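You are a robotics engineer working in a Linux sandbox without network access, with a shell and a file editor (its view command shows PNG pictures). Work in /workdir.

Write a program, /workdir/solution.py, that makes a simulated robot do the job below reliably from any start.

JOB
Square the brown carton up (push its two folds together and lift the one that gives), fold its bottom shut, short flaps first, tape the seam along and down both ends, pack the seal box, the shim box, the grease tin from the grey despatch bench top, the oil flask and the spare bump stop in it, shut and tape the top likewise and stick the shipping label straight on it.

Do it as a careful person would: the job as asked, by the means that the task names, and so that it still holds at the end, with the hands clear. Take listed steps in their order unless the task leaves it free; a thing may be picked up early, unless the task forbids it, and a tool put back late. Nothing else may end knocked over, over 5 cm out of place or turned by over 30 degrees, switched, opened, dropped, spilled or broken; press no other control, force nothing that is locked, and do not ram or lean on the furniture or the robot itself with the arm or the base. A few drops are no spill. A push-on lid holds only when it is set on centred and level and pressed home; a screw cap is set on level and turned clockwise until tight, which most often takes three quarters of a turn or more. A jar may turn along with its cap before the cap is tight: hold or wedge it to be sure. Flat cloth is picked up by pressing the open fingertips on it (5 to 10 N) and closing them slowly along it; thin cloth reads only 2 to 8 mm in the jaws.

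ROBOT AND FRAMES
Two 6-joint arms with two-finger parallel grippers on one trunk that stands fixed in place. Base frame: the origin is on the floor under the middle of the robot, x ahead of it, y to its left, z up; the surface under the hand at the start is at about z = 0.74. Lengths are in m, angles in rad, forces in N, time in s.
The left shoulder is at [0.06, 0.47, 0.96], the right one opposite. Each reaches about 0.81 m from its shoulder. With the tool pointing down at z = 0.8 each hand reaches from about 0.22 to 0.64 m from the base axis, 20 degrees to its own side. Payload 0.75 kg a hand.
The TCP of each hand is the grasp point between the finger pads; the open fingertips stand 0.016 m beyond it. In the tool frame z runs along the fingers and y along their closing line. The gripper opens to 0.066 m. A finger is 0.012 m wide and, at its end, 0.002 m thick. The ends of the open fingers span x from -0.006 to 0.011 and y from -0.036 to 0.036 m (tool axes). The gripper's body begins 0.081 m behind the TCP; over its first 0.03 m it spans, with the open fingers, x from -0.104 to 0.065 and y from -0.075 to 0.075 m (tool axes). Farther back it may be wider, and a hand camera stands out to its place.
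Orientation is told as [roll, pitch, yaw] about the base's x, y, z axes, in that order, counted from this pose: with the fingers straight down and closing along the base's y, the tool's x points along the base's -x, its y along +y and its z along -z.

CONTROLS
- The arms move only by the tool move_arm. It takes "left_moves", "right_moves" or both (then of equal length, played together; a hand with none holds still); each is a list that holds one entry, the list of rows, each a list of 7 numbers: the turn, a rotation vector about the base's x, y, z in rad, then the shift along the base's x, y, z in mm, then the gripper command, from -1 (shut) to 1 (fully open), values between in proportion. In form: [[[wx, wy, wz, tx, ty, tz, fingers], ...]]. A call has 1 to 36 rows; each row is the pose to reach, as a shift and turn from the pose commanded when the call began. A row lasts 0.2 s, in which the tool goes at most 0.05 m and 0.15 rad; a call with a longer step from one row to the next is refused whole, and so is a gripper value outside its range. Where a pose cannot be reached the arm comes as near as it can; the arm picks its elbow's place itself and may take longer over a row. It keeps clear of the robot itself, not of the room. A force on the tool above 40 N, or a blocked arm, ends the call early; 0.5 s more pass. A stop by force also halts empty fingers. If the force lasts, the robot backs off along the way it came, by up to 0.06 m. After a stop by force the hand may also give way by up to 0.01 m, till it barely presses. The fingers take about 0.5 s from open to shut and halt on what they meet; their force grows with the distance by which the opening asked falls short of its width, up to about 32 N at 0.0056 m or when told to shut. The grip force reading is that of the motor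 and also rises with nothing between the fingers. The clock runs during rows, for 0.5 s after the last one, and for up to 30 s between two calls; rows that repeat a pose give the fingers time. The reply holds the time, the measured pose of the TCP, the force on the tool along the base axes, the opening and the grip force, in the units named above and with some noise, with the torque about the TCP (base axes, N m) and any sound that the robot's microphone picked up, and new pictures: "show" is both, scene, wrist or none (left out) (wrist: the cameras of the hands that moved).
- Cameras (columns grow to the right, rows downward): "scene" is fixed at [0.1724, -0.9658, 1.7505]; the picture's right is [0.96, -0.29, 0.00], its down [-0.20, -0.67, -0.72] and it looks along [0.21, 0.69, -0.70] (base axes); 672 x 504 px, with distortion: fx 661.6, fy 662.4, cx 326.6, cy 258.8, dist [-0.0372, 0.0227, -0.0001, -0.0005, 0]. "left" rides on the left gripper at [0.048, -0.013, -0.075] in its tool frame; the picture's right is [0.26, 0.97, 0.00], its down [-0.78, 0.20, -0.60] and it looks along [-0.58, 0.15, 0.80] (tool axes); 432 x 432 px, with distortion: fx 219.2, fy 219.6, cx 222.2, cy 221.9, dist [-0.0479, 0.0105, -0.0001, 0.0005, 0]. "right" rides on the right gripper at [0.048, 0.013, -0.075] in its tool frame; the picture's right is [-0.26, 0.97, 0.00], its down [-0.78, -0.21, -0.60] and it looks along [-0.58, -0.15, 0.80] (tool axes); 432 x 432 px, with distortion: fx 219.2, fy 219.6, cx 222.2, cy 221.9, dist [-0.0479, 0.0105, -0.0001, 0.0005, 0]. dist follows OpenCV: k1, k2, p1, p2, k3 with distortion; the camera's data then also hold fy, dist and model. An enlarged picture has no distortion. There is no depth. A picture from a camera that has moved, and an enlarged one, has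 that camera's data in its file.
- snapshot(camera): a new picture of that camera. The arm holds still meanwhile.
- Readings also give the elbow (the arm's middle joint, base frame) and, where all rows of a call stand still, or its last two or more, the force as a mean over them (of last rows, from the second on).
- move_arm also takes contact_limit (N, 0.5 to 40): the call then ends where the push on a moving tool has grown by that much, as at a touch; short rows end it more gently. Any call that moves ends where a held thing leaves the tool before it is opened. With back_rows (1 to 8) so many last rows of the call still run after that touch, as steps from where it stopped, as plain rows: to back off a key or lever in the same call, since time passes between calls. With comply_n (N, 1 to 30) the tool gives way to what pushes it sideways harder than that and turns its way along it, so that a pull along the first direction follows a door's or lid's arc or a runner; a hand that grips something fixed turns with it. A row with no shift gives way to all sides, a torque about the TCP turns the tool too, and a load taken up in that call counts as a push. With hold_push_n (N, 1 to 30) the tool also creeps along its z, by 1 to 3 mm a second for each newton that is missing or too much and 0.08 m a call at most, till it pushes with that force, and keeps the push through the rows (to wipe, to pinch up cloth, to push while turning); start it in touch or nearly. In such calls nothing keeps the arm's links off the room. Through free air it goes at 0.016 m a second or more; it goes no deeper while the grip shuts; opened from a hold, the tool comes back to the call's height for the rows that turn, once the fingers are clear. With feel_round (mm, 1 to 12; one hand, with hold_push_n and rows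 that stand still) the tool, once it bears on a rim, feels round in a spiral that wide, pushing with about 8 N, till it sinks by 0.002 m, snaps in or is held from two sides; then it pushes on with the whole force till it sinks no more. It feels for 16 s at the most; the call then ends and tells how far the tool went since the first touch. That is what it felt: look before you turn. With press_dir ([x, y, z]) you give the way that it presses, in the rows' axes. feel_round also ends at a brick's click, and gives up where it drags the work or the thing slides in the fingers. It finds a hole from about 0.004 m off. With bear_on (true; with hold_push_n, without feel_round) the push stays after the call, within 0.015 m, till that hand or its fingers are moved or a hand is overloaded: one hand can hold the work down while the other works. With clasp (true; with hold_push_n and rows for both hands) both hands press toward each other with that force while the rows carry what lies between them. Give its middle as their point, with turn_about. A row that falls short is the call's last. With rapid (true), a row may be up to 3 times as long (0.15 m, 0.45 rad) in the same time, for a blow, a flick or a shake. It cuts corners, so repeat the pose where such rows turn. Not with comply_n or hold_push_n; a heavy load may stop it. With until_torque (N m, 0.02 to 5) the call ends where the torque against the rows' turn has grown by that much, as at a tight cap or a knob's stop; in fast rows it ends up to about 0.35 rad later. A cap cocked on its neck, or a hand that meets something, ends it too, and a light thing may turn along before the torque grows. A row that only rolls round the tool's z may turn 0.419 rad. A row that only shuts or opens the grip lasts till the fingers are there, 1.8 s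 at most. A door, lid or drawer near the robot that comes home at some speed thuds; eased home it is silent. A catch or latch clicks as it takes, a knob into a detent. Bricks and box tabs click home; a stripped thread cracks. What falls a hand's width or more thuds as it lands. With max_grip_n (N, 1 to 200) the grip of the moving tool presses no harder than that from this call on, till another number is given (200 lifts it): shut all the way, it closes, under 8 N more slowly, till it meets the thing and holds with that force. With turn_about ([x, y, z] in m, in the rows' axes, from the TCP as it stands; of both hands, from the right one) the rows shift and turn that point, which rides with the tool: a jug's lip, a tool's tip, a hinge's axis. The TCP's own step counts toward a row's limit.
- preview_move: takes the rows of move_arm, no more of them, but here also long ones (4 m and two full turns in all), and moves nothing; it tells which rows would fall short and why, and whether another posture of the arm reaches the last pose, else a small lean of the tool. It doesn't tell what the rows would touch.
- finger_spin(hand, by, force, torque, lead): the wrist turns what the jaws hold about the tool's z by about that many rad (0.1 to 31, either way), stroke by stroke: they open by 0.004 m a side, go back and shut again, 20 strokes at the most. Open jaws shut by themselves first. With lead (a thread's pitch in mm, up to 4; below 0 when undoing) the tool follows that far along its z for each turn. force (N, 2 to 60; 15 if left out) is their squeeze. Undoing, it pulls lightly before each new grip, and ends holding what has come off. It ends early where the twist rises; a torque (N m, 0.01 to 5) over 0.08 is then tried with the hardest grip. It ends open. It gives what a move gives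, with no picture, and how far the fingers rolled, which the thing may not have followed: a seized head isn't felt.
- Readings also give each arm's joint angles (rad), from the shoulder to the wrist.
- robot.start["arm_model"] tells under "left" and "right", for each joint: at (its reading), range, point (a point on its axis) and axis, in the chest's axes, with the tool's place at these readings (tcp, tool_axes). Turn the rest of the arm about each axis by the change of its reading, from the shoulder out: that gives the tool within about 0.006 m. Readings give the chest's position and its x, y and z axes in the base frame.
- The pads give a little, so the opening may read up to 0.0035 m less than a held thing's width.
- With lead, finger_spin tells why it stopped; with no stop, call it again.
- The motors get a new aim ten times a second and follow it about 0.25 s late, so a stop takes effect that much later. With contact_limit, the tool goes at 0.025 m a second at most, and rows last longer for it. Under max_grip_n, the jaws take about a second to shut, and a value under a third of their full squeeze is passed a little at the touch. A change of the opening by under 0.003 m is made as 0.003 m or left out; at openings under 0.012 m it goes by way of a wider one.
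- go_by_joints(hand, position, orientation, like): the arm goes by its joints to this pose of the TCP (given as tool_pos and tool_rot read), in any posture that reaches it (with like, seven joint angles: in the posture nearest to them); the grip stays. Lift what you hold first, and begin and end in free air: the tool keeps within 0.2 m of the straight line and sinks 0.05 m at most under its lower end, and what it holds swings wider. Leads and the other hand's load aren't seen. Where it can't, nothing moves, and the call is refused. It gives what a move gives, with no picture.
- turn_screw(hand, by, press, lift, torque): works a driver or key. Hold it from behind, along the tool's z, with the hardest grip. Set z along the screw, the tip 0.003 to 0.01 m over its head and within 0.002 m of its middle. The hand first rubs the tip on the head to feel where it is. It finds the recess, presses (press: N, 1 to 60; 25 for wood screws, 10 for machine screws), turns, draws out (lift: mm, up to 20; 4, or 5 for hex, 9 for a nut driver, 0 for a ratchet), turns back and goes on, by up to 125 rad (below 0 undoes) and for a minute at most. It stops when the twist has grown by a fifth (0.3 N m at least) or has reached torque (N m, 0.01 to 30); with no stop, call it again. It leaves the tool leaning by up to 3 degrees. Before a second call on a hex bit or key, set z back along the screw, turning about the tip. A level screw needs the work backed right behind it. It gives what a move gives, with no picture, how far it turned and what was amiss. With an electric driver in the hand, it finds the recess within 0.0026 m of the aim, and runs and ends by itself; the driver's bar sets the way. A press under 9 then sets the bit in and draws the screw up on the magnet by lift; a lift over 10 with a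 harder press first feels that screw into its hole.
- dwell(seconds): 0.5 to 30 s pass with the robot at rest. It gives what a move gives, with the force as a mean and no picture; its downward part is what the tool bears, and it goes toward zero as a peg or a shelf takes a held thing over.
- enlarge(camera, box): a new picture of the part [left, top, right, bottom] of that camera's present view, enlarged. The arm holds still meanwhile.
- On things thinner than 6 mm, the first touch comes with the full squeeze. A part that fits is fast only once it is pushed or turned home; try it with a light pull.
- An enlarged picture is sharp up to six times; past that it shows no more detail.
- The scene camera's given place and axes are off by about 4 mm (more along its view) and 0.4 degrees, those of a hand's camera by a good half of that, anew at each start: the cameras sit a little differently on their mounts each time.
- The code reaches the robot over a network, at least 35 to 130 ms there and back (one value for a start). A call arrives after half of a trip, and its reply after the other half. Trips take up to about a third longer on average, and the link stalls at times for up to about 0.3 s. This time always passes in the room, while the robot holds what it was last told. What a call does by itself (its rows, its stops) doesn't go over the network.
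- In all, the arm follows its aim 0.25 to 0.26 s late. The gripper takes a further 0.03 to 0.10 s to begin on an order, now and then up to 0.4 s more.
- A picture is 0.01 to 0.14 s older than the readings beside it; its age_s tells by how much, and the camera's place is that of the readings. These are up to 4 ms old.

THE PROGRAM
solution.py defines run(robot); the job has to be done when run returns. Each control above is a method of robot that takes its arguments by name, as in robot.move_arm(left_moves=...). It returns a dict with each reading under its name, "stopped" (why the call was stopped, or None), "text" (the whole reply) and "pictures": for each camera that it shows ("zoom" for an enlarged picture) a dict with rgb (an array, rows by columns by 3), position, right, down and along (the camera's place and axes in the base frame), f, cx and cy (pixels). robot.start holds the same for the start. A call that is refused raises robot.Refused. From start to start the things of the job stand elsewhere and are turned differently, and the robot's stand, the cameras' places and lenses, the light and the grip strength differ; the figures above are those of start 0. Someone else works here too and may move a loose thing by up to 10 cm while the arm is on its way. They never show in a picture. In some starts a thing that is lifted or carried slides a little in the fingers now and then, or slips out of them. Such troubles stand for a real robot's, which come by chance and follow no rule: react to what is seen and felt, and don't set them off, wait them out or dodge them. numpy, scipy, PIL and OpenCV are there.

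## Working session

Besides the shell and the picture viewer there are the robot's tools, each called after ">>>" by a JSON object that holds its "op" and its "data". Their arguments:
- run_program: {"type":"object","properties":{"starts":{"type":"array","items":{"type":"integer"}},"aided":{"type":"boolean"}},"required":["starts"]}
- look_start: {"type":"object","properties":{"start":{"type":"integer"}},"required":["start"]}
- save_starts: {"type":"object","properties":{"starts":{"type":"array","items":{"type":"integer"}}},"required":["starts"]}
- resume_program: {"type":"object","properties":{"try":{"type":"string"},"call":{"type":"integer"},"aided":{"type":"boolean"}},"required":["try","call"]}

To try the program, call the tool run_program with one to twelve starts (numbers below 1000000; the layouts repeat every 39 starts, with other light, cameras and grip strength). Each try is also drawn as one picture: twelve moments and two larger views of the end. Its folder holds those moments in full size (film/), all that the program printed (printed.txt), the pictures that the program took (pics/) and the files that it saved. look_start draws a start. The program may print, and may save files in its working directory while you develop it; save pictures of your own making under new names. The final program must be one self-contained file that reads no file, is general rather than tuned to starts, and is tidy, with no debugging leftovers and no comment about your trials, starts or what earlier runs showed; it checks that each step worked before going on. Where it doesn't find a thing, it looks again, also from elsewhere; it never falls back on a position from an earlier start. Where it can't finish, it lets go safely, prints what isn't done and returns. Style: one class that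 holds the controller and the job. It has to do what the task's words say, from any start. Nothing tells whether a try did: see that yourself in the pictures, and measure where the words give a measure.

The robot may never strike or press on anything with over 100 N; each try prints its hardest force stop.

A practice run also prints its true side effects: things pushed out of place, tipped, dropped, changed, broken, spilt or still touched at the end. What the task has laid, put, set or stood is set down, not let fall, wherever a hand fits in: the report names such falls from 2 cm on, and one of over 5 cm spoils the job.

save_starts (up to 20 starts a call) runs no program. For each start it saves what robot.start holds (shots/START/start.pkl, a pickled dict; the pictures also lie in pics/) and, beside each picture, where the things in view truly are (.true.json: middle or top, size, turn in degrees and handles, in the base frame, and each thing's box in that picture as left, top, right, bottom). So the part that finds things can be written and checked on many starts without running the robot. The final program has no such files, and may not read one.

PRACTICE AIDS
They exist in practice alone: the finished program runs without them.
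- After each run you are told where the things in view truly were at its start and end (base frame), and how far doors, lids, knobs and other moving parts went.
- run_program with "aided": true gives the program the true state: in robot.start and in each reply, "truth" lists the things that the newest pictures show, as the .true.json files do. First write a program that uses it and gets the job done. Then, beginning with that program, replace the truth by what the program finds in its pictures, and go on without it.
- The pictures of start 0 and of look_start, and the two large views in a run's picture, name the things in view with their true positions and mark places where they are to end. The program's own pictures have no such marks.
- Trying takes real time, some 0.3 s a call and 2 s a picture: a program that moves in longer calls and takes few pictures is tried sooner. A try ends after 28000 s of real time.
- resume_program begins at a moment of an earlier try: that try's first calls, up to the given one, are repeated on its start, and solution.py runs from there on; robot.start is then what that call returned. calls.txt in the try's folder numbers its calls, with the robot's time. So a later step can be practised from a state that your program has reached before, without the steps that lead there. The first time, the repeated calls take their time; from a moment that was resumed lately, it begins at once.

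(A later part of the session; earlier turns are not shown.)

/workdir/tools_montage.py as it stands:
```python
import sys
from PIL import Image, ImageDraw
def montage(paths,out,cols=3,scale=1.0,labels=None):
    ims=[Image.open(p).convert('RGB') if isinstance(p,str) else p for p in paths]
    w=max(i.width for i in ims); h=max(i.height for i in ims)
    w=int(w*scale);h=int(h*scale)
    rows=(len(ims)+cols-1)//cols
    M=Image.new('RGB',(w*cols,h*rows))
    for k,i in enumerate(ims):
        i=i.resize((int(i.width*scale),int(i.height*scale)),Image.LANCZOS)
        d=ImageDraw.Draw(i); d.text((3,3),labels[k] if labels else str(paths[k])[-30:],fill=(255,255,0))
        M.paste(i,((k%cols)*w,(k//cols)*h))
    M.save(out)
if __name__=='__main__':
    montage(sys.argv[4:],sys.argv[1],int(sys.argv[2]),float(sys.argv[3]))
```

>>> {"op": "run_program", "data": {"starts": [0], "aided": true}}

```text
start 0: the program ran to its end; ended at 1 s after 13 calls; force stops 0; side effects: none; picture: runs/004_start0/film.png
truly, at the start (base frame, m): brown carton middle [0.384, -0.157, 0.742], turned -57.0 degrees; seal box middle [0.587, 0.26, 0.756], turned -176.0 degrees; brown carton inside top [0.346, -0.181, 0.828], turned -57.0 degrees; shim box middle [0.296, 0.164, 0.751], turned -44.0 degrees; grease tin middle [0.374, 0.075, 0.753], turned -70.0 degrees; oil flask middle [0.383, 0.272, 0.755], turned -150.0 degrees; spare bump stop middle [0.506, 0.104, 0.76], turned -136.0 degrees; shipping label middle [0.638, 0.106, 0.815], turned -61.0 degrees; brown carton left wall middle [0.365, -0.128, 0.749], turned to 2.0 degrees (shut 90.0, open 0.0); brown carton left bottom flap middle [0.289, -0.176, 0.749], turned to 0.0 degrees (shut 90.0, open 0.0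); brown carton front bottom flap middle [0.305, -0.208, 0.742], turned to 0.0 degrees (shut 90.0, open 0.0); brown carton left top flap middle [0.44, -0.079, 0.749], turned to 0.0 degrees (shut 90.0, open 0.0); brown carton front top flap middle [0.463, -0.107, 0.742], turned to 0.0 degrees (shut 90.0, open 0.0); brown carton back wall middle [0.475, -0.3, 0.752], turned to 178.0 degrees (shut 90.0, open 0.0); brown carton back bottom flap middle [0.396, -0.351, 0.752], turned to 0.0 degrees (shut 90.0, open 0.0); brown carton back top flap middle [0.554, -0.25, 0.752], turned to 0.0 degrees (shut 90.0, open 0.0)
truly, at the end (base frame, m): brown carton middle [0.384, -0.157, 0.742], turned -57.0 degrees; seal box middle [0.587, 0.26, 0.756], turned -176.0 degrees; brown carton inside top [0.346, -0.181, 0.828], turned -57.0 degrees; shim box middle [0.296, 0.164, 0.751], turned -44.0 degrees; grease tin middle [0.374, 0.075, 0.753], turned -70.0 degrees; oil flask middle [0.383, 0.272, 0.755], turned -150.0 degrees; spare bump stop middle [0.506, 0.104, 0.76], turned -136.0 degrees; shipping label middle [0.638, 0.106, 0.815], turned -61.0 degrees; brown carton left wall middle [0.365, -0.128, 0.749], turned to 2.0 degrees (shut 90.0, open 0.0); brown carton left bottom flap middle [0.289, -0.176, 0.749], turned to 0.0 degrees (shut 90.0, open 0.0); brown carton front bottom flap middle [0.305, -0.208, 0.742], turned to 0.0 degrees (shut 90.0, open 0.0); brown carton left top flap middle [0.44, -0.079, 0.749], turned to 0.0 degrees (shut 90.0, open 0.0); brown carton front top flap middle [0.463, -0.107, 0.742], turned to 0.0 degrees (shut 90.0, open 0.0); brown carton back wall middle [0.475, -0.3, 0.752], turned to 178.0 degrees (shut 90.0, open 0.0); brown carton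 back bottom flap middle [0.396, -0.351, 0.752], turned to 0.0 degrees (shut 90.0, open 0.0); brown carton back top flap middle [0.554, -0.25, 0.752], turned to 0.0 degrees (shut 90.0, open 0.0)
truly, parts that move: brown carton left wall turns from 90 (shut) to 0 (open) degrees: 2 at the start, 2 to 2 on the way, 2 at the end; brown carton left bottom flap turns from 90 (shut) to 0 (open) degrees: 0 at the start, 0 to 0 on the way, 0 at the end; brown carton front bottom flap turns from 90 (shut) to 0 (open) degrees: 0 at the start, 0 to 0 on the way, 0 at the end; brown carton left top flap turns from 90 (shut) to 0 (open) degrees: 0 at the start, 0 to 0 on the way, 0 at the end; brown carton front top flap turns from 90 (shut) to 0 (open) degrees: 0 at the start, 0 to 0 on the way, 0 at the end; brown carton back wall turns from 90 (shut) to 0 (open) degrees: 178 at the start, 178 to 178 on the way, 178 at the end; brown carton back bottom flap turns from 90 (shut) to 0 (open) degrees: 0 at the start, 0 to 0 on the way, 0 at the end; brown carton back top flap turns from 90 (shut) to 0 (open) degrees: 0 at the start, 0 to 0 on the way, 0 at the end
}, { "name": "brown carton front bottom flap", "centre": [ 0.305, -0.208, 0.742 ], "handles": [ [ 0.254, -0.194, 0.742 ] ], "moves": "turns", "axis": [ -0.54, 0.84, 0.0 ], "pivot": [ 0.341, -0.185, 0.742 ], "now": 0.0, "shut_open": [ 90.0, 0.0 ] }, { "name": "brown carton left top flap", "centre": [ 0.44, -0.079, 0.749 ], "handles": [ [ 0.47, -0.06, 0.749 ] ], "moves": "turns", "axis": [ -0.54, 0.84, -0.03 ], "pivot": [ 0.404, -0.102, 0.749 ], "now": 0.0, "shut_open": [ 90.0, 0.0 ] }, { "name": "brown carton front top flap", "centre": [ 0.463, -0.107, 0.742 ], "handles": [ [ 0.492, -0.088, 0.742 ] ], "moves": "turns", "axis":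 [ 0.54, -0.84, 0.0 ], "pivot": [ 0.426, -0.13, 0.742 ], "now": 0.0, "shut_open": [ 90.0, 0.0 ] }, { "name": "brown carton back wall", "centre": [ 0.475, -0.3, 0.752 ], "moves": "turns", "axis": [ -0.84, -0.54, 0.0 ], "pivot": [ 0.54, -0.401, 0.75 ], "now": 178.0, "shut_open": [ 90.0, 0.0 ] }, { "name": "brown carton back bottom flap", "centre": [ 0.396, -0.351, 0.752 ], "handles": [ [ 0.388, -0.402, 0.752 ] ], "moves": "turns", "axis": [ 0.54, -0.84, 0.0 ], "pivot": [ 0.433, -0.328, 0.752 ], "now": 0.0, "shut_open": [ 90.0, 0.0 ] }, { "name": "brown carton back top flap", "centre": [ 0.554, -0.25, 0.752 ], "handles": [ [ 0.583, -0.231, 0.752 ] ], "moves": "turns", "axis": [ -0.54, 0.84, 0.0 ], "pivot": [ 0.518, -0.273, 0.752 ], "now": 0.0, "shut_open": [ 90.0, 0.0 ] } ]
['Refused', '__class__', '__delattr__', '__dict__', '__dir__', '__doc__', '__eq__', '__firstlineno__', '__format__', '__ge__', '__getattr__', '__getattribute__', '__getstate__', '__gt__', '__hash__', '__init__', '__init_subclass__', '__le__', '__lt__', '__module__', '__ne__', '__new__', '__reduce__', '__reduce_ex__', '__repr__', '__setattr__', '__sizeof__', '__static_attributes__', '__str__', '__subclasshook__', '__weakref__', '_answer', '_n', 'start']
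1.86 times; it has an f, cx and cy of its own
4.20 times; it has an f, cx and cy of its own
4.18 times; it has an f, cx and cy of its own
3.15 times; it has an f, cx and cy of its own
3.32 times; it has an f, cx and cy of its own
5.94 times; it has an f, cx and cy of its own
2.29 times; it has an f, cx and cy of its own
4.19 times; it has an f, cx and cy of its own
{'position': array([ 0.2801, -0.1192,  1.1282]), 'right': array([ 0.2542,  0.9671, -0.0157]), 'down': array([ 0.7809, -0.1957,  0.5931]), 'along': array([ 0.5706, -0.163 , -0.8049]), 'f': 689.5, 'cx': -88.5, 'cy': -266.1, 'age_s': 0.044, 'rgb': (432, 432, 3)}
```

```bash
cd /workdir; ls runs/004_start0 runs/004_start0/*; cat runs/004_start0/calls.txt; head -c 1500 runs/004_start0/printed.txt; cd runs/004_start0/pics; python3 /workdir/tools_montage.py /workdir/tmp/m1.png 2 1.0 $(ls *zoom.png | head -4);  python3 /workdir/tools_montage.py /workdir/tmp/m2.png 2 1.0 $(ls *zoom.png | sed -n 5,8p); python3 /workdir/tools_montage.py /workdir/tmp/m3.png 3 1.3 $(ls *zoom.png | sed -n 9,13p)
```

```text
runs/004_start0/calls.txt
runs/004_start0/film.png
runs/004_start0/printed.txt
runs/004_start0/solution.py

runs/004_start0:
calls.txt
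film
film.png
pics
printed.txt
solution.py

runs/004_start0/film:
00_0s.png
01_0s.png
02_0s.png
03_0s.png
04_0s.png
05_0s.png
06_1s.png
07_1s.png
08_1s.png
09_1s.png
10_1s.png
11_1s.png

runs/004_start0/pics:
000_left.json
000_left.png
000_right.json
000_right.png
000_scene.json
000_scene.png
001_zoom.json
001_zoom.png
002_zoom.json
002_zoom.png
003_zoom.json
003_zoom.png
004_zoom.json
004_zoom.png
005_zoom.json
005_zoom.png
006_zoom.json
006_zoom.png
007_zoom.json
007_zoom.png
008_zoom.json
008_zoom.png
009_zoom.json
009_zoom.png
010_zoom.json
010_zoom.png
011_zoom.json
011_zoom.png
012_zoom.json
012_zoom.png
013_zoom.json
013_zoom.png
1 0.1 s enlarge
2 0.1 s enlarge
3 0.2 s enlarge
4 0.3 s enlarge
5 0.3 s enlarge
6 0.4 s enlarge
7 0.5 s enlarge
8 0.6 s enlarge
9 0.6 s enlarge
10 0.7 s enlarge
11 0.8 s enlarge
12 0.8 s enlarge
13 0.9 s enlarge
[ { "name": "brown carton", "centre": [ 0.384, -0.157, 0.742 ], "size": [ 0.24, 0.101, 0.004 ], "yaw": -57.0, "tilt": 0, "foot_top_z": [ 0.74, 0.743 ] }, { "name": "seal box", "centre": [ 0.587, 0.26, 0.756 ], "size": [ 0.075, 0.05, 0.032 ], "yaw": -176.0, "tilt": 0, "foot_top_z": [ 0.74, 0.772 ] }, { "name": "brown carton inside", "top": [ 0.346, -0.181, 0.828 ], "size": [ 0.228, 0.158 ], "yaw": -57.0 }, { "name": "shim box", "centre": [ 0.296, 0.164, 0.751 ], "size": [ 0.055, 0.04, 0.022 ], "yaw": -44.0, "tilt": 0, "foot_top_z": [ 0.74, 0.762 ] }, { "name": "grease tin", "centre": [ 0.374, 0.075, 0.753 ], "size": [ 0.051, 0.051, 0.026 ], "yaw": -70.0, "tilt": 0, "foot_top_z": [ 0.74, 0.766 ] }, { "name": "oil flask", "centre": [ 0.383, 0.272, 0.755 ], "size": [ 0.094, 0.044, 0.03 ], "yaw": -150.0, "tilt": 0, "foot_top_z": [ 0.74, 0.77 ] }, { "name": "spare bump stop", "centre": [ 0.506, 0.104, 0.76 ], "size": [ 0.044, 0.044, 0.04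 ], "yaw": -136.0, "tilt": 0, "foot_top_z": [ 0.74, 0.78 ] }, { "name": "shipping label", "centre": [ 0.638, 0.106, 0.815 ], "size": [ 0.076, 0.114, 0.0 ], "yaw": -61.0, "tilt": 0, "foot_top_z": [ 0.814, 0.816 ] }, { "name": "brown carton left wall", "centre": [ 0.365, -0.128, 0.749 ], "moves": "turns", "axis": [ -0.84, -0.54, 0.0 ], "pivot": [ 0.41, -0.199, 0.75 ], "now": 2.0, "shut_open": [ 90.0, 0.0 ] }, { "name": "brown carton left bottom flap", "centre": [ 0.289, -0.176, 0.749 ], "handles": [ [ 0.274, -0.218, 0.75 ] ], "moves": "turns", "axis":
```

View /workdir/tmp/m1.png

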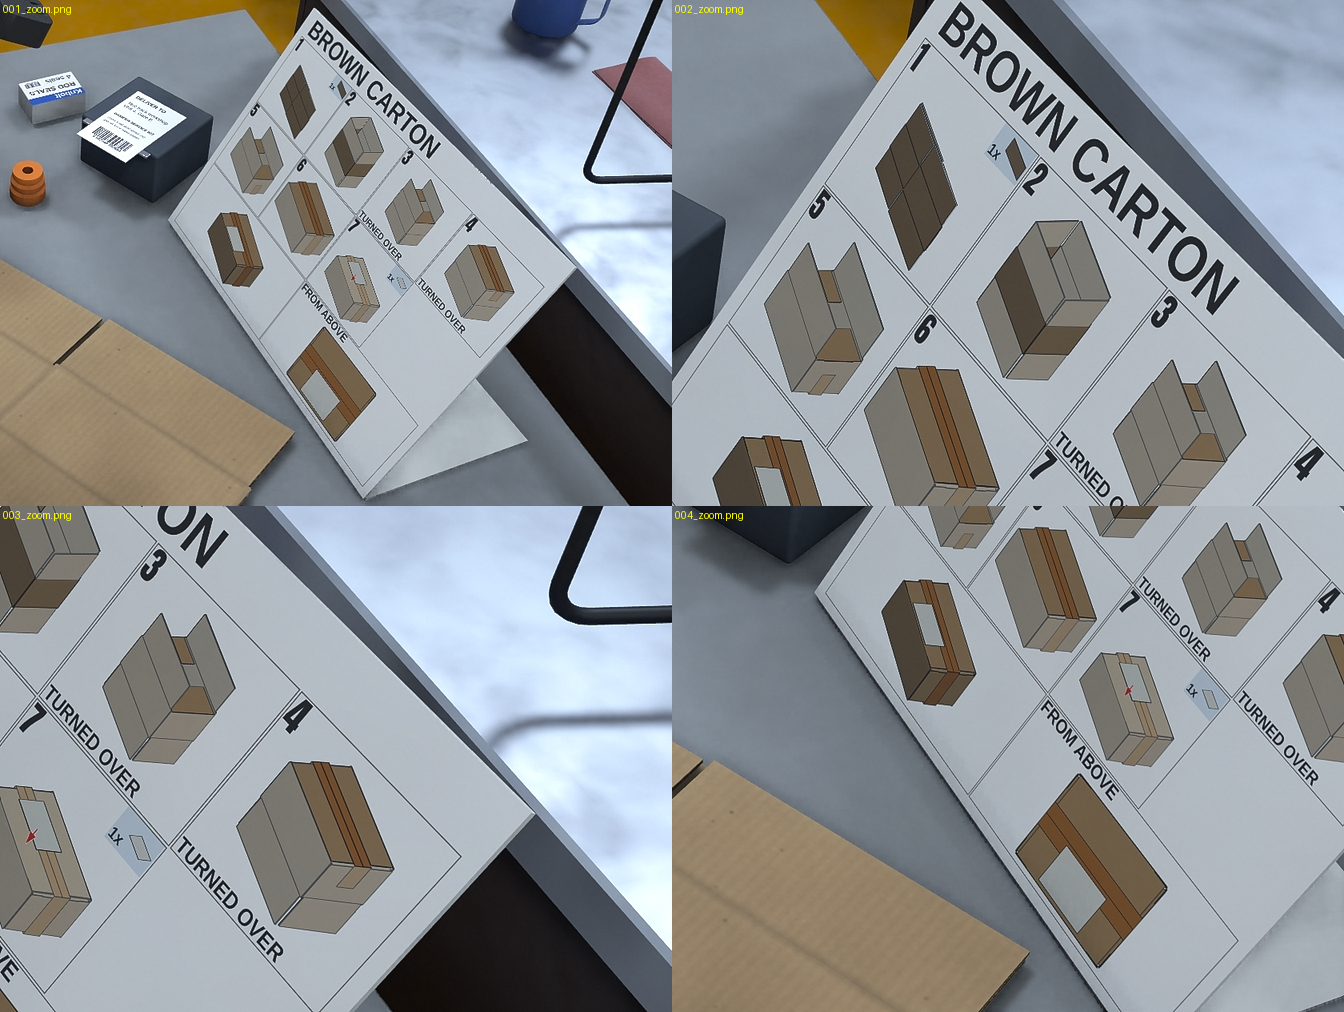

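View /workdir/tmp/m2.png

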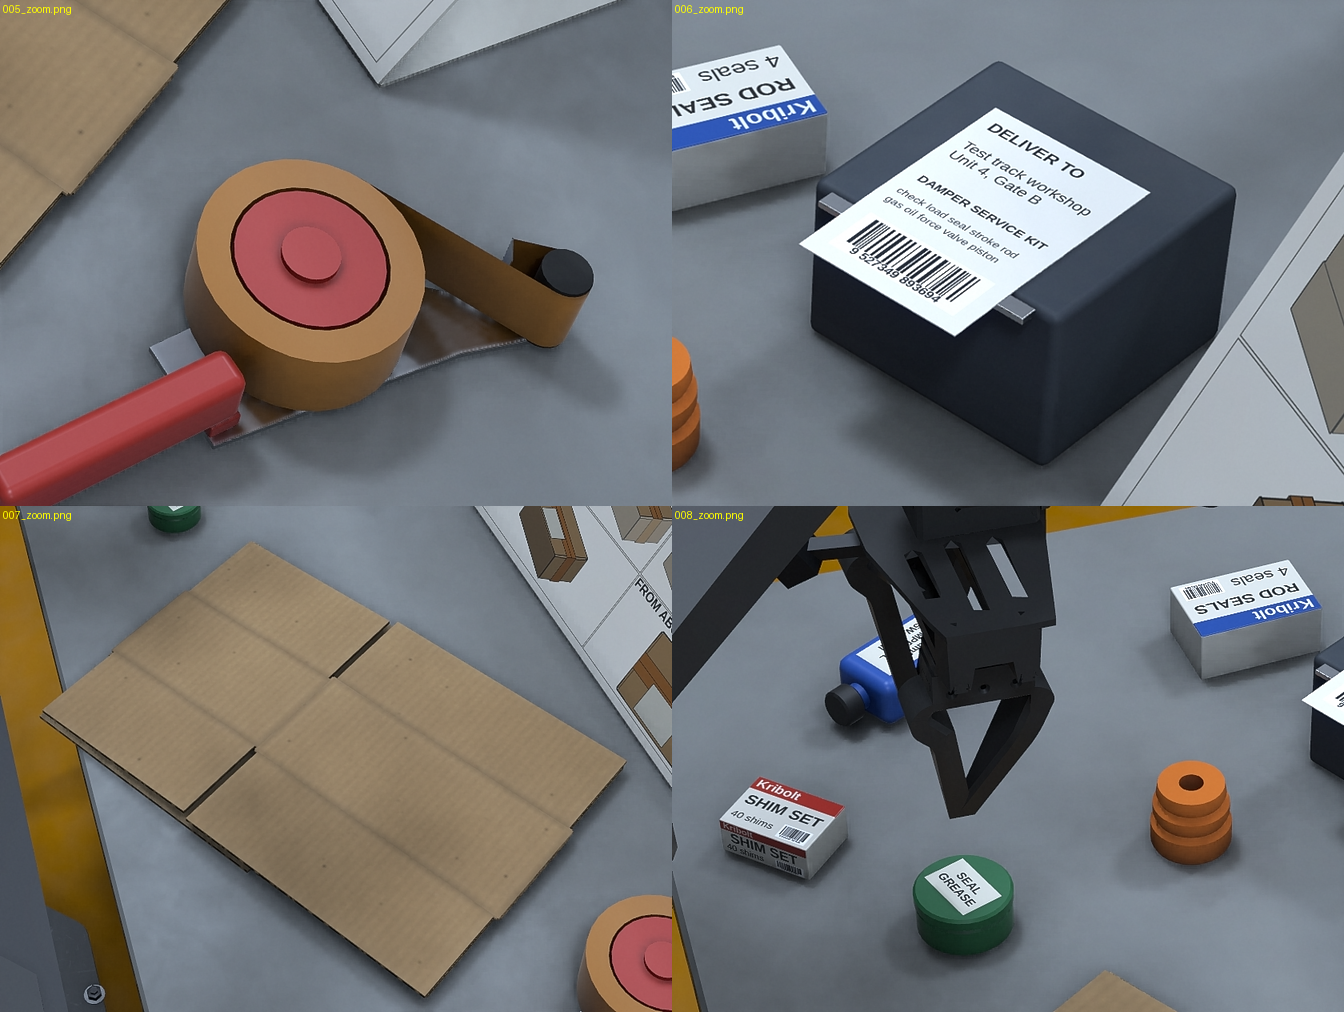

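View /workdir/tmp/m3.png

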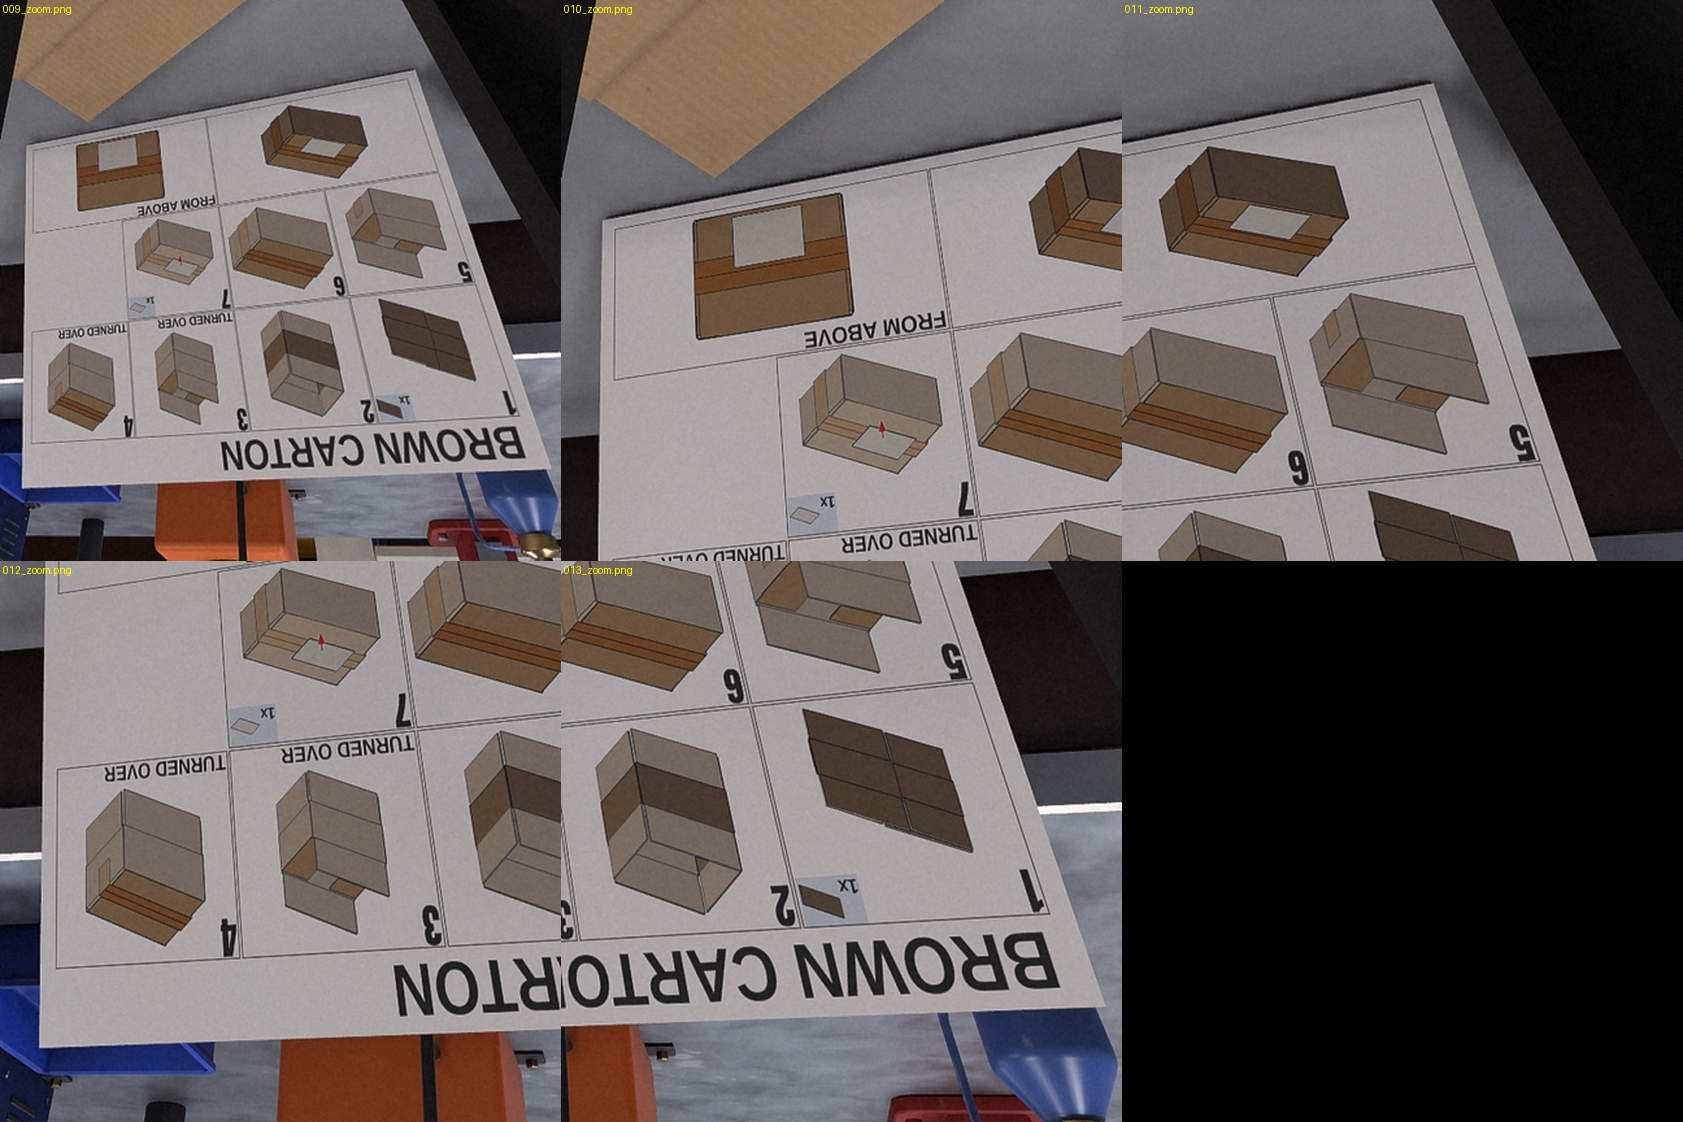

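```bash
cd /workdir
python3 - <<'E'
import json,pickle,numpy as np
for s in range(40):
    T={}
    for c in ['scene','left','right']:
        for t in json.load(open(f'shots/{s}/pics/000_{c}.true.json'))['things']: T[t['name']]=t
    for n in T:
        if n.startswith(('red','leaf','label')) and s in (1,16,26): print(s,T[n])
    d=pickle.load(open(f'shots/{s}/start.pkl','rb'))
    p=d['pictures']['scene']
    print(s,p['position'],np.round(p['along'],2),p['f'],d['pictures']['left']['f'],d['chest position'],d['arm_model']['left']['point'][1],d['left_tool_pos'],d['right_tool_pos'], T.get('brown carton left wall',{}).get('now'))
E
cat > solution.py <<'E'
import json,os,time
import numpy as np
def run(robot):
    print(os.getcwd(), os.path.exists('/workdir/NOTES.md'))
    t=time.time()
    r=robot.preview_move(right_moves=[[[0,0,0,0,0,0,1]]]); print(r); print(time.time()-t); t=time.time()
    r=robot.preview_move(right_moves=[[[0,0,0,600,0,0,1]]]); print(r); print(time.time()-t); t=time.time()
    r=robot.move_arm(right_moves=[[[0,0,0,10*i,-40*i,0,1] for i in range(1,11)]]); print(r['text']); print(list(r)); print(time.time()-t); t=time.time()
    r=robot.dwell(seconds=10); print(r['text']); print(time.time()-t); t=time.time()
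    r=robot.snapshot(camera='right'); print(r['text'], list(r)); print(time.time()-t); t=time.time()
    print([x for x in r['truth'] if 'carton' not in x['name']])
    r=robot.go_by_joints(hand='right',position=[0.4,-0.6,0.95],orientation=[0,0,0]); print(r['text']); print(time.time()-t); t=time.time()
    r=robot.snapshot(camera='right'); print(time.time()-t); t=time.time()
    print([x for x in r['truth'] if 'carton' not in x['name']])
    r=robot.snapshot(camera='scene'); print(time.time()-t); t=time.time()
E
```

```text
0 [ 0.1724 -0.9658  1.7505] [ 0.21  0.69 -0.7 ] 661.6 219.2 [0.0001, -0.0001, 0.96] [0.06, 0.47, 0.0] [0.3171, 0.1567, 1.0726] [0.3266, -0.1327, 1.0524] 2.0
1 {'name': 'label feeder', 'centre': [0.651, 0.145, 0.777], 'size': [0.12, 0.118, 0.075], 'yaw': -90.0, 'tilt': 0, 'foot_top_z': [0.74, 0.815], 'box': [409, 258, 419, 268]}
1 [ 0.3451 -0.7453  1.4679] [ 0.16  0.72 -0.68] 496.1 219.2 [0.0001, -0.0002, 0.96] [0.06, 0.47, 0.0] [0.369, 0.1959, 1.0114] [0.2645, -0.1151, 1.0723] 2.0
2 [-0.2493  0.9535  2.0692] [ 0.36 -0.6  -0.71] 664.7 219.2 [0.0001, 0.0002, 0.96] [0.06, 0.47, 0.0] [0.3338, 0.1142, 1.0182] [0.4538, -0.2931, 0.9842] 2.0
3 [ 0.3373 -0.8087  1.5253] [ 0.11  0.68 -0.73] 487.7 219.2 [-0.0002, -0.0001, 0.9601] [0.06, 0.47, 0.0] [0.2829, 0.0582, 1.0752] [0.4633, -0.3039, 0.9761] 2.0
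4 [ 0.0662 -0.8778  1.4823] [ 0.38  0.64 -0.66] 548.8 219.2 [-0.0001, 0.0001, 0.96] [0.06, 0.47, 0.0] [0.3521, 0.008, 0.9799] [0.3877, -0.4196, 1.0727] None
5 [-0.4309 -0.6168  1.8251] [ 0.58  0.39 -0.71] 664.7 219.2 [0.0001, -0.0002, 0.96] [0.06, 0.47, 0.0] [0.3405, 0.0901, 1.0024] [0.431, -0.3936, 1.021] None
6 [-0.1905  0.4172  1.5284] [ 0.56 -0.49 -0.66] 656.9 219.2 [0.0001, 0.0, 0.96] [0.06, 0.47, 0.0] [0.3471, 0.0551, 1.0152] [0.3881, -0.3135, 1.0366] 2.0
7 [-0.0352  0.3464  1.6363] [ 0.34 -0.39 -0.86] 547.0 219.2 [-0.0, -0.0001, 0.96] [0.06, 0.47, 0.0] [0.3404, 0.0906, 0.9756] [0.4148, -0.244, 0.9898] 2.0
8 [0.1099 0.4686 1.6516] [ 0.19 -0.55 -0.81] 513.3 219.2 [-0.0001, -0.0003, 0.9599] [0.06, 0.47, 0.0] [0.3287, 0.1298, 1.049] [0.3782, -0.1747, 0.9979] 2.0
9 [-0.1264  0.3554  1.6332] [ 0.41 -0.43 -0.8 ] 638.7 219.2 [-0.0001, -0.0, 0.9601] [0.06, 0.47, 0.0] [0.3321, 0.1177, 1.0007] [0.4027, -0.236, 0.9876] 2.0
10 [ 0.0543 -0.8603  1.5182] [ 0.3   0.68 -0.67] 536.0 219.2 [0.0001, 0.0002, 0.9601] [0.06, 0.47, 0.0] [0.3467, 0.0592, 0.9724] [0.3429, -0.2923, 1.0418] 2.0
11 [-0.0099 -1.1202  2.1482] [ 0.22  0.63 -0.75] 664.7 219.2 [0.0001, 0.0001, 0.9601] [0.06, 0.47, 0.0] [0.3141, 0.1629, 1.052] [0.3272, -0.1315, 0.9928] 2.0
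12 [-0.1782  1.1916  1.9602] [ 0.32 -0.67 -0.67] 664.7 219.2 [0.0001, -0.0, 0.9599] [0.06, 0.47, 0.0] [0.3436, 0.2368, 0.9827] [0.3433, -0.0801, 1.027] 2.0
13 [-0.0179 -0.9439  1.7378] [ 0.29  0.65 -0.71] 664.7 219.2 [-0.0, 0.0, 0.9599] [0.06, 0.47, 0.0] [0.3424, 0.0837, 0.9853] [0.3171, -0.1554, 1.0479] 2.0
14 [-0.0465  0.2743  1.6678] [ 0.43 -0.37 -0.82] 559.6 219.2 [-0.0001, -0.0001, 0.96] [0.06, 0.47, 0.0] [0.3493, 0.044, 1.0025] [0.3827, -0.2483, 1.0669] 2.0
15 [-0.1829  0.6593  1.8975] [ 0.41 -0.45 -0.79] 664.7 219.2 [-0.0, -0.0001, 0.9599] [0.06, 0.47, 0.0] [0.3967, 0.3931, 1.0184] [0.2837, -0.0505, 1.0764] 2.0
16 {'name': 'label feeder', 'centre': [0.581, 0.081, 0.777], 'size': [0.12, 0.118, 0.075], 'yaw': -74.0, 'tilt': 0, 'foot_top_z': [0.74, 0.815]}
16 {'name': 'red tape gun', 'centre': [0.422, -0.688, 0.769], 'size': [0.307, 0.125, 0.058], 'yaw': 23.0, 'tilt': 0, 'foot_top_z': [0.74, 0.798], 'handles': [[0.343, -0.74, 0.769]], 'box': [-4, 80, 133, 200]}
16 [0.0349 0.3227 1.6   ] [ 0.28 -0.53 -0.8 ] 522.9 219.2 [-0.0, 0.0, 0.9601] [0.06, 0.47, 0.0] [0.3478, 0.0555, 1.0165] [0.3966, -0.4353, 1.0661] 2.0
17 [-0.1441 -0.0255  2.1119] [ 0.39 -0.03 -0.92] 664.7 219.2 [0.0, -0.0002, 0.9601] [0.06, 0.47, 0.0] [0.3444, 0.0726, 0.974] [0.3136, -0.1628, 1.0753] 2.0
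18 [ 0.0735 -0.9348  1.7964] [ 0.25  0.62 -0.74] 664.7 219.2 [-0.0002, -0.0001, 0.9601] [0.06, 0.47, 0.0] [0.2726, 0.0951, 1.0712] [0.4293, -0.2423, 0.9967] 2.0
19 [ 0.2453 -0.7677  1.4157] [ 0.25  0.7  -0.66] 638.4 219.2 [-0.0001, 0.0, 0.9599] [0.06, 0.47, 0.0] [0.3798, 0.1712, 0.983] [0.3368, -0.1034, 1.0191] 2.0
20 [ 0.0573 -1.1024  1.6594] [ 0.32  0.7  -0.64] 664.7 219.2 [0.0001, 0.0001, 0.96] [0.06, 0.47, 0.0] [0.3487, 0.0501, 1.0215] [0.375, -0.3094, 1.0122] 2.0
21 [ 0.2506 -0.687   1.5247] [ 0.13  0.68 -0.72] 542.1 219.2 [-0.0001, 0.0, 0.9601] [0.06, 0.47, 0.0] [0.3094, 0.1711, 1.0539] [0.346, -0.0652, 0.978] 2.0
22 [ 0.1792 -0.7626  1.5174] [ 0.23  0.68 -0.7 ] 533.1 219.2 [-0.0001, 0.0001, 0.9599] [0.06, 0.47, 0.0] [0.3211, 0.1464, 1.0103] [0.3217, -0.1444, 1.0226] 2.0
23 [ 0.1523 -0.6969  1.5441] [ 0.27  0.63 -0.73] 549.3 219.2 [0.0, -0.0001, 0.9602] [0.06, 0.47, 0.0] [0.2643, 0.1175, 1.073] [0.2631, -0.1189, 1.0761] 2.0
24 [0.0912 0.9293 1.5767] [ 0.27 -0.75 -0.61] 664.7 219.2 [-0.0001, -0.0001, 0.9601] [0.06, 0.47, 0.0] [0.3695, 0.1941, 1.0255] [0.4101, -0.2162, 0.9793] 2.0
25 [ 0.4109 -0.798   1.4862] [ 0.16  0.73 -0.66] 449.1 219.2 [0.0002, -0.0002, 0.9599] [0.06, 0.47, 0.0] [0.4162, 0.765, 0.9786] [0.355, -0.2194, 1.0115] 2.0
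26 {'name': 'leaflet', 'centre': [0.656, -0.244, 0.873], 'size': [0.42, 0.193, 0.265], 'yaw': -89.0, 'tilt': 0, 'foot_top_z': [0.74, 1.005], 'box': [144, 143, 449, 448]}
26 [ 0.1836 -0.7345  1.5136] [ 0.19  0.63 -0.76] 502.4 219.2 [0.0001, 0.0002, 0.9601] [0.06, 0.47, 0.0] [0.3463, 0.0652, 1.0376] [0.4475, -0.2965, 0.9782] None
27 [-0.1357  0.8056  2.2549] [ 0.27 -0.48 -0.84] 664.7 219.2 [-0.0001, 0.0, 0.96] [0.06, 0.47, 0.0] [0.3196, 0.1506, 1.0138] [0.3197, -0.148, 1.0162] 2.0
28 [-0.3582 -1.573   2.2701] [ 0.34  0.69 -0.64] 664.7 219.2 [-0.0, 0.0001, 0.9601] [0.06, 0.47, 0.0] [0.3345, 0.112, 1.0334] [0.3247, -0.1375, 1.0248] 2.0
29 [ 0.2415 -0.8061  1.5427] [ 0.13  0.68 -0.72] 559.1 219.2 [-0.0001, 0.0002, 0.96] [0.06, 0.47, 0.0] [0.3288, 0.1272, 1.0303] [0.3157, -0.1566, 1.0225] 2.0
30 [-0.0508 -0.6849  1.9077] [ 0.36  0.47 -0.8 ] 664.7 219.2 [0.0001, 0.0001, 0.9599] [0.06, 0.47, 0.0] [0.2765, 0.083, 1.069] [0.3642, -0.2034, 1.0409] 2.0
31 [ 0.1598 -0.685   1.3859] [ 0.27  0.73 -0.63] 552.6 219.2 [-0.0001, -0.0001, 0.9599] [0.06, 0.47, 0.0] [0.4024, 0.3096, 0.9948] [0.3429, -0.0793, 1.0185] 2.0
32 [-0.0325 -1.4672  1.8336] [ 0.31  0.73 -0.6 ] 664.7 219.2 [0.0001, 0.0001, 0.9599] [0.06, 0.47, 0.0] [0.3448, 0.0685, 0.9735] [0.3574, -0.2156, 1.0598] 2.0
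33 [-0.218   0.3516  1.9151] [ 0.44 -0.37 -0.81] 664.7 219.2 [0.0, -0.0, 0.9601] [0.06, 0.47, 0.0] [0.343, 0.0808, 1.0283] [0.3437, -0.281, 0.9866] 2.0
34 [-0.1927  0.446   1.3974] [ 0.57 -0.56 -0.6 ] 611.0 219.2 [0.0002, 0.0001, 0.96] [0.06, 0.47, 0.0] [0.3351, 0.1115, 1.0315] [0.3939, -0.2546, 1.0115] 2.0
35 [0.1957 0.8666 1.676 ] [ 0.19 -0.73 -0.66] 664.7 219.2 [0.0002, 0.0001, 0.9601] [0.06, 0.47, 0.0] [0.3564, 0.6764, 0.9728] [0.3619, -0.2659, 1.0098] 2.0
36 [ 0.309  -0.6146  1.5599] [ 0.15  0.63 -0.76] 478.2 219.2 [-0.0001, 0.0, 0.9601] [0.06, 0.47, 0.0] [0.314, 0.1629, 1.07] [0.2734, -0.0922, 1.0673] 2.0
37 [ 0.0667 -0.6866  1.5836] [ 0.28  0.61 -0.74] 551.5 219.2 [0.0001, 0.0002, 0.96] [0.06, 0.47, 0.0] [0.2822, 0.0623, 1.0804] [0.323, -0.1408, 1.0361] 2.0
38 [0.0228 0.4091 1.6678] [ 0.31 -0.43 -0.85] 441.1 219.2 [0.0001, 0.0001, 0.9598] [0.06, 0.47, 0.0] [0.333, 0.116, 1.0305] [0.2656, -0.1128, 1.0781] 2.0
39 [ 0.2747 -0.7301  1.56  ] [ 0.19  0.68 -0.71] 425.8 219.2 [-0.0001, 0.0, 0.9601] [0.06, 0.47, 0.0] [0.3359, 0.7047, 1.0315] [0.3597, -0.2113, 1.0428] 2.0
```

>>> {"op": "run_program", "data": {"starts": [0], "aided": true}}

```text
start 0: the program ran to its end; ended at 15 s after 8 calls; force stops 0; side effects: none; picture: runs/005_start0/film.png
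truly, at the start (base frame, m): brown carton middle [0.384, -0.157, 0.742], turned -57.0 degrees; seal box middle [0.587, 0.26, 0.756], turned -176.0 degrees; brown carton inside top [0.346, -0.181, 0.828], turned -57.0 degrees; shim box middle [0.296, 0.164, 0.751], turned -44.0 degrees; grease tin middle [0.374, 0.075, 0.753], turned -70.0 degrees; oil flask middle [0.383, 0.272, 0.755], turned -150.0 degrees; spare bump stop middle [0.506, 0.104, 0.76], turned -136.0 degrees; shipping label middle [0.638, 0.106, 0.815], turned -61.0 degrees; brown carton left wall middle [0.365, -0.128, 0.749], turned to 2.0 degrees (shut 90.0, open 0.0); brown carton left bottom flap middle [0.289, -0.176, 0.749], turned to 0.0 degrees (shut 90.0, open 0.0); brown carton front bottom flap middle [0.305, -0.208, 0.742], turned to 0.0 degrees (shut 90.0, open 0.0); brown carton left top flap middle [0.44, -0.079, 0.749], turned to 0.0 degrees (shut 90.0, open 0.0); brown carton front top flap middle [0.463, -0.107, 0.742], turned to 0.0 degrees (shut 90.0, open 0.0); brown carton back wall middle [0.475, -0.3, 0.752], turned to 178.0 degrees (shut 90.0, open 0.0); brown carton back bottom flap middle [0.396, -0.351, 0.752], turned to 0.0 degrees (shut 90.0, open 0.0); brown carton back top flap middle [0.554, -0.25, 0.752], turned to 0.0 degrees (shut 90.0, open 0.0)
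truly, at the end (base frame, m): brown carton middle [0.384, -0.157, 0.742], turned -57.0 degrees; seal box middle [0.587, 0.26, 0.756], turned -176.0 degrees; brown carton inside top [0.346, -0.181, 0.828], turned -57.0 degrees; shim box middle [0.296, 0.164, 0.751], turned -44.0 degrees; grease tin middle [0.374, 0.075, 0.753], turned -70.0 degrees; oil flask middle [0.383, 0.272, 0.755], turned -150.0 degrees; spare bump stop middle [0.506, 0.104, 0.76], turned -136.0 degrees; shipping label middle [0.638, 0.106, 0.815], turned -61.0 degrees; red tape gun middle [0.547, -0.532, 0.769], turned 9.0 degrees; brown carton right bottom flap middle [0.418, -0.378, 0.745], turned to -0.0 degrees (shut 90.0, open 0.0); brown carton back bottom flap middle [0.396, -0.351, 0.752], turned to 0.0 degrees (shut 90.0, open 0.0); brown carton back wall middle [0.475, -0.3, 0.752], turned to 178.0 degrees (shut 90.0, open 0.0); brown carton left top flap middle [0.44, -0.079, 0.749], turned to 0.0 degrees (shut 90.0, open 0.0); brown carton back top flap middle [0.554, -0.25, 0.752], turned to 0.0 degrees (shut 90.0, open 0.0); brown carton left wall middle [0.365, -0.128, 0.749], turned to 2.0 degrees (shut 90.0, open 0.0); brown carton front top flap middle [0.463, -0.107, 0.742], turned to 0.0 degrees (shut 90.0, open 0.0)
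truly, parts that move: brown carton left wall turns from 90 (shut) to 0 (open) degrees: 2 at the start, 2 to 2 on the way, 2 at the end; brown carton left bottom flap turns from 90 (shut) to 0 (open) degrees: 0 at the start, 0 to 0 on the way, 0 at the end; brown carton front bottom flap turns from 90 (shut) to 0 (open) degrees: 0 at the start, 0 to 0 on the way, 0 at the end; brown carton left top flap turns from 90 (shut) to 0 (open) degrees: 0 at the start, 0 to 0 on the way, 0 at the end; brown carton front top flap turns from 90 (shut) to 0 (open) degrees: 0 at the start, 0 to 0 on the way, 0 at the end; brown carton back wall turns from 90 (shut) to 0 (open) degrees: 178 at the start, 178 to 178 on the way, 178 at the end; brown carton back bottom flap turns from 90 (shut) to 0 (open) degrees: 0 at the start, 0 to 0 on the way, 0 at the end; brown carton back top flap turns from 90 (shut) to 0 (open) degrees: 0 at the start, 0 to 0 on the way, 0 at the end
 0.075, 0.753], 'size': [0.051, 0.051, 0.026], 'yaw': -70.0, 'tilt': 0, 'foot_top_z': [0.74, 0.766]}, {'name': 'oil flask', 'centre': [0.383, 0.272, 0.755], 'size': [0.094, 0.044, 0.03], 'yaw': -150.0, 'tilt': 0, 'foot_top_z': [0.74, 0.77]}, {'name': 'spare bump stop', 'centre': [0.506, 0.104, 0.76], 'size': [0.044, 0.044, 0.04], 'yaw': -136.0, 'tilt': 0, 'foot_top_z': [0.74, 0.78]}, {'name': 'shipping label', 'centre': [0.638, 0.106, 0.815], 'size': [0.076, 0.114, 0.0], 'yaw': -61.0, 'tilt': 0, 'foot_top_z': [0.814, 0.816]}, {'name': 'red tape gun', 'centre': [0.547, -0.532, 0.769], 'size': [0.307, 0.125, 0.058], 'yaw': 9.0, 'tilt': 0, 'foot_top_z': [0.74, 0.798], 'handles': [[0.457, -0.563, 0.769]]}]
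time_s: 14.5
left_tool_pos: [0.317, 0.157, 1.0725]
left_tool_rot: [0.014, 0.009, -0.002]
left_force: [1.0, 0.6, 0.2]
left_ft_torque: [-0.03, 0.01, 0.0]
left_opening: 0.0659
left_gripper_force: 0.0
left_joint angles: [0.885, 0.171, 0.0, 1.311, -0.002, 1.677, 0.881]
left_elbow: [0.1289, 0.3849, 1.2459]
right_tool_pos: [0.3998, -0.5993, 0.9493]
right_tool_rot: [0.005, 0.002, 0.0]
right_force: [2.1, 0.4, 4.3]
right_ft_torque: [0.12, 0.22, 0.01]
right_opening: 0.0659
right_gripper_force: 0.0
right_joint angles: [-0.365, 0.08, 0.0, 1.85, 0.003, 1.216, -0.368]
right_elbow: [0.1381, -0.5, 1.2541]
chest position: [0.0001, -0.0001, 0.96]
chest axes: [[1.0, 0.0, 0.0], [0.0, 1.0, 0.0], [0.0, 0.0, 1.0]]
0.703162431716919
0.39644908905029297
[{'name': 'seal box', 'centre': [0.587, 0.26, 0.756], 'size': [0.075, 0.05, 0.032], 'yaw': -176.0, 'tilt': 0, 'foot_top_z': [0.74, 0.772]}, {'name': 'shim box', 'centre': [0.296, 0.164, 0.751], 'size': [0.055, 0.04, 0.022], 'yaw': -44.0, 'tilt': 0, 'foot_top_z': [0.74, 0.762]}, {'name': 'grease tin', 'centre': [0.374, 0.075, 0.753], 'size': [0.051, 0.051, 0.026], 'yaw': -70.0, 'tilt': 0, 'foot_top_z': [0.74, 0.766]}, {'name': 'oil flask', 'centre': [0.383, 0.272, 0.755], 'size': [0.094, 0.044, 0.03], 'yaw': -150.0, 'tilt': 0, 'foot_top_z': [0.74, 0.77]}, {'name': 'spare bump stop', 'centre': [0.506, 0.104, 0.76], 'size': [0.044, 0.044, 0.04], 'yaw': -136.0, 'tilt': 0, 'foot_top_z': [0.74, 0.78]}, {'name': 'shipping label', 'centre': [0.638, 0.106, 0.815], 'size': [0.076, 0.114, 0.0], 'yaw': -61.0, 'tilt': 0, 'foot_top_z': [0.814, 0.816]}, {'name': 'red tape gun', 'centre': [0.547, -0.532, 0.769], 'size': [0.307, 0.125, 0.058], 'yaw': 9.0, 'tilt': 0, 'foot_top_z': [0.74, 0.798], 'handles': [[0.457, -0.563, 0.769]]}]
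0.6026177406311035
```

```bash
cd /workdir; cut -c1-700 runs/005_start0/printed.txt | grep -v '^left_\|^chest' | head -40; cat runs/005_start0/calls.txt; ls runs/005_start0/pics
```

```text
/workdir/runs/005_start0 True
{'stopped': None, 'text': 'every row is in reach', 'every row is in reach': '', 'truth': [{'name': 'brown carton', 'centre': [0.384, -0.157, 0.742], 'size': [0.24, 0.101, 0.004], 'yaw': -57.0, 'tilt': 0, 'foot_top_z': [0.74, 0.743]}, {'name': 'seal box', 'centre': [0.587, 0.26, 0.756], 'size': [0.075, 0.05, 0.032], 'yaw': -176.0, 'tilt': 0, 'foot_top_z': [0.74, 0.772]}, {'name': 'brown carton inside', 'top': [0.346, -0.181, 0.828], 'size': [0.228, 0.158], 'yaw': -57.0}, {'name': 'shim box', 'centre': [0.296, 0.164, 0.751], 'size': [0.055, 0.04, 0.022], 'yaw': -44.0, 'tilt': 0, 'foot_top_z': [0.74, 0.762]}, {'name': 'grease tin', 'centre': [0.374, 0.075, 0.753], 'size': [0.051, 0.051, 0.026],
0.11300802230834961
{'stopped': None, 'text': 'right hand would fall short: row 1 (row 1: the arm is stretched; short by 0.461 m and 0.0 rad; no clear posture reaches the last pose from here)', 'right hand would fall short': 'row 1 (row 1: the arm is stretched; short by 0.461 m and 0.0 rad; no clear posture reaches the last pose from here)', 'truth': [{'name': 'brown carton', 'centre': [0.384, -0.157, 0.742], 'size': [0.24, 0.101, 0.004], 'yaw': -57.0, 'tilt': 0, 'foot_top_z': [0.74, 0.743]}, {'name': 'seal box', 'centre': [0.587, 0.26, 0.756], 'size': [0.075, 0.05, 0.032], 'yaw': -176.0, 'tilt': 0, 'foot_top_z': [0.74, 0.772]}, {'name': 'brown carton inside', 'top': [0.346, -0.181, 0.828], 'size': [0.228, 0.15
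0.13308024406433105
time_s: 2.7
right_tool_pos: [0.4243, -0.5316, 1.0537]
right_tool_rot: [0.006, 0.01, -0.002]
right_force: [-9.4, 1.0, -4.4]
right_ft_torque: [0.01, -0.32, 0.0]
right_opening: 0.0659
right_gripper_force: 0.1
right_joint angles: [-0.169, 0.042, 0.0, 1.541, 0.002, 1.571, -0.169]
right_elbow: [0.131, -0.4822, 1.2571]
right joints allow a turn about the tool's z of: [3.142, -2.793]
['stopped', 'text', 'time_s', 'left_tool_pos', 'left_tool_rot', 'left_force', 'left_ft_torque', 'left_opening', 'left_gripper_force', 'left_joint angles', 'left_elbow', 'right_tool_pos', 'right_tool_rot', 'right_force', 'right_ft_torque', 'right_opening', 'right_gripper_force', 'right_joint angles', 'right_elbow', "right joints allow a turn about the tool's z of", 'chest position', 'chest axes', 'truth', 'pictures']
1.5069890022277832
time_s: 13.2
right_tool_pos: [0.4258, -0.5321, 1.0549]
right_tool_rot: [0.004, 0.009, 0.0]
right_force: [-4.3, 2.1, -2.3]
right_mean force: [-6.34, 1.21, -3.4]
right_ft_torque: [0.0, -0.14, -0.04]
right_opening: 0.0659
right_gripper_force: 0.0
right_joint angles: [-0.169, 0.045, 0.0, 1.534, 0.002, 1.573, -0.171]
right_elbow: [0.1319, -0.4819, 1.2571]
5.514864444732666
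taken ['stopped', 'text', 'taken', 'truth', 'pictures']
0.6595988273620605
[{'name': 'seal box', 'centre': [0.587, 0.26, 0.756], 'size': [0.075, 0.05, 0.032], 'yaw': -176.0, 'tilt': 0, 'foot_top_z': [0.74, 0.772]}, {'name': 'shim box', 'centre': [0.296, 0.164, 0.751], 'size': [0.055, 0.04, 0.022], 'yaw': -44.0, 'tilt': 0, 'foot_top_z': [0.74, 0.762]}, {'name': 'grease tin', 'centre': [0.374, 0.075, 0.753], 'size': [0.051, 0.051, 0.026], 'yaw': -70.0, 'tilt': 0, 'foot_top_z': [0.74, 0.766]}, {'name': 'oil flask', 'centre': [0.383, 0.272, 0.755], 'size': [0.094, 0.044, 0.03], 'yaw': -150.0, 'tilt': 0, 'foot_top_z': [0.74, 0.77]}, {'name': 'spare bump stop', 'centre': [0.506, 0.104, 0.76], 'size': [0.044, 0.044, 0.04], 'yaw': -136.0, 'tilt': 0, 'foot_top_z': [0.74, 0.
time_s: 14.5
right_tool_pos: [0.3998, -0.5993, 0.9493]
right_tool_rot: [0.005, 0.002, 0.0]
right_force: [2.1, 0.4, 4.3]
right_ft_torque: [0.12, 0.22, 0.01]
right_opening: 0.0659
right_gripper_force: 0.0
right_joint angles: [-0.365, 0.08, 0.0, 1.85, 0.003, 1.216, -0.368]
right_elbow: [0.1381, -0.5, 1.2541]
1 0.1 s preview_move
2 0.1 s preview_move
3 2.7 s move_arm
4 13.2 s dwell
5 13.3 s snapshot
6 14.5 s go_by_joints
7 14.5 s snapshot
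8 14.6 s snapshot
000_left.json
000_left.png
000_right.json
000_right.png
000_scene.json
000_scene.png
006_right.json
006_right.png
008_right.json
008_right.png
009_scene.json
009_scene.png
```

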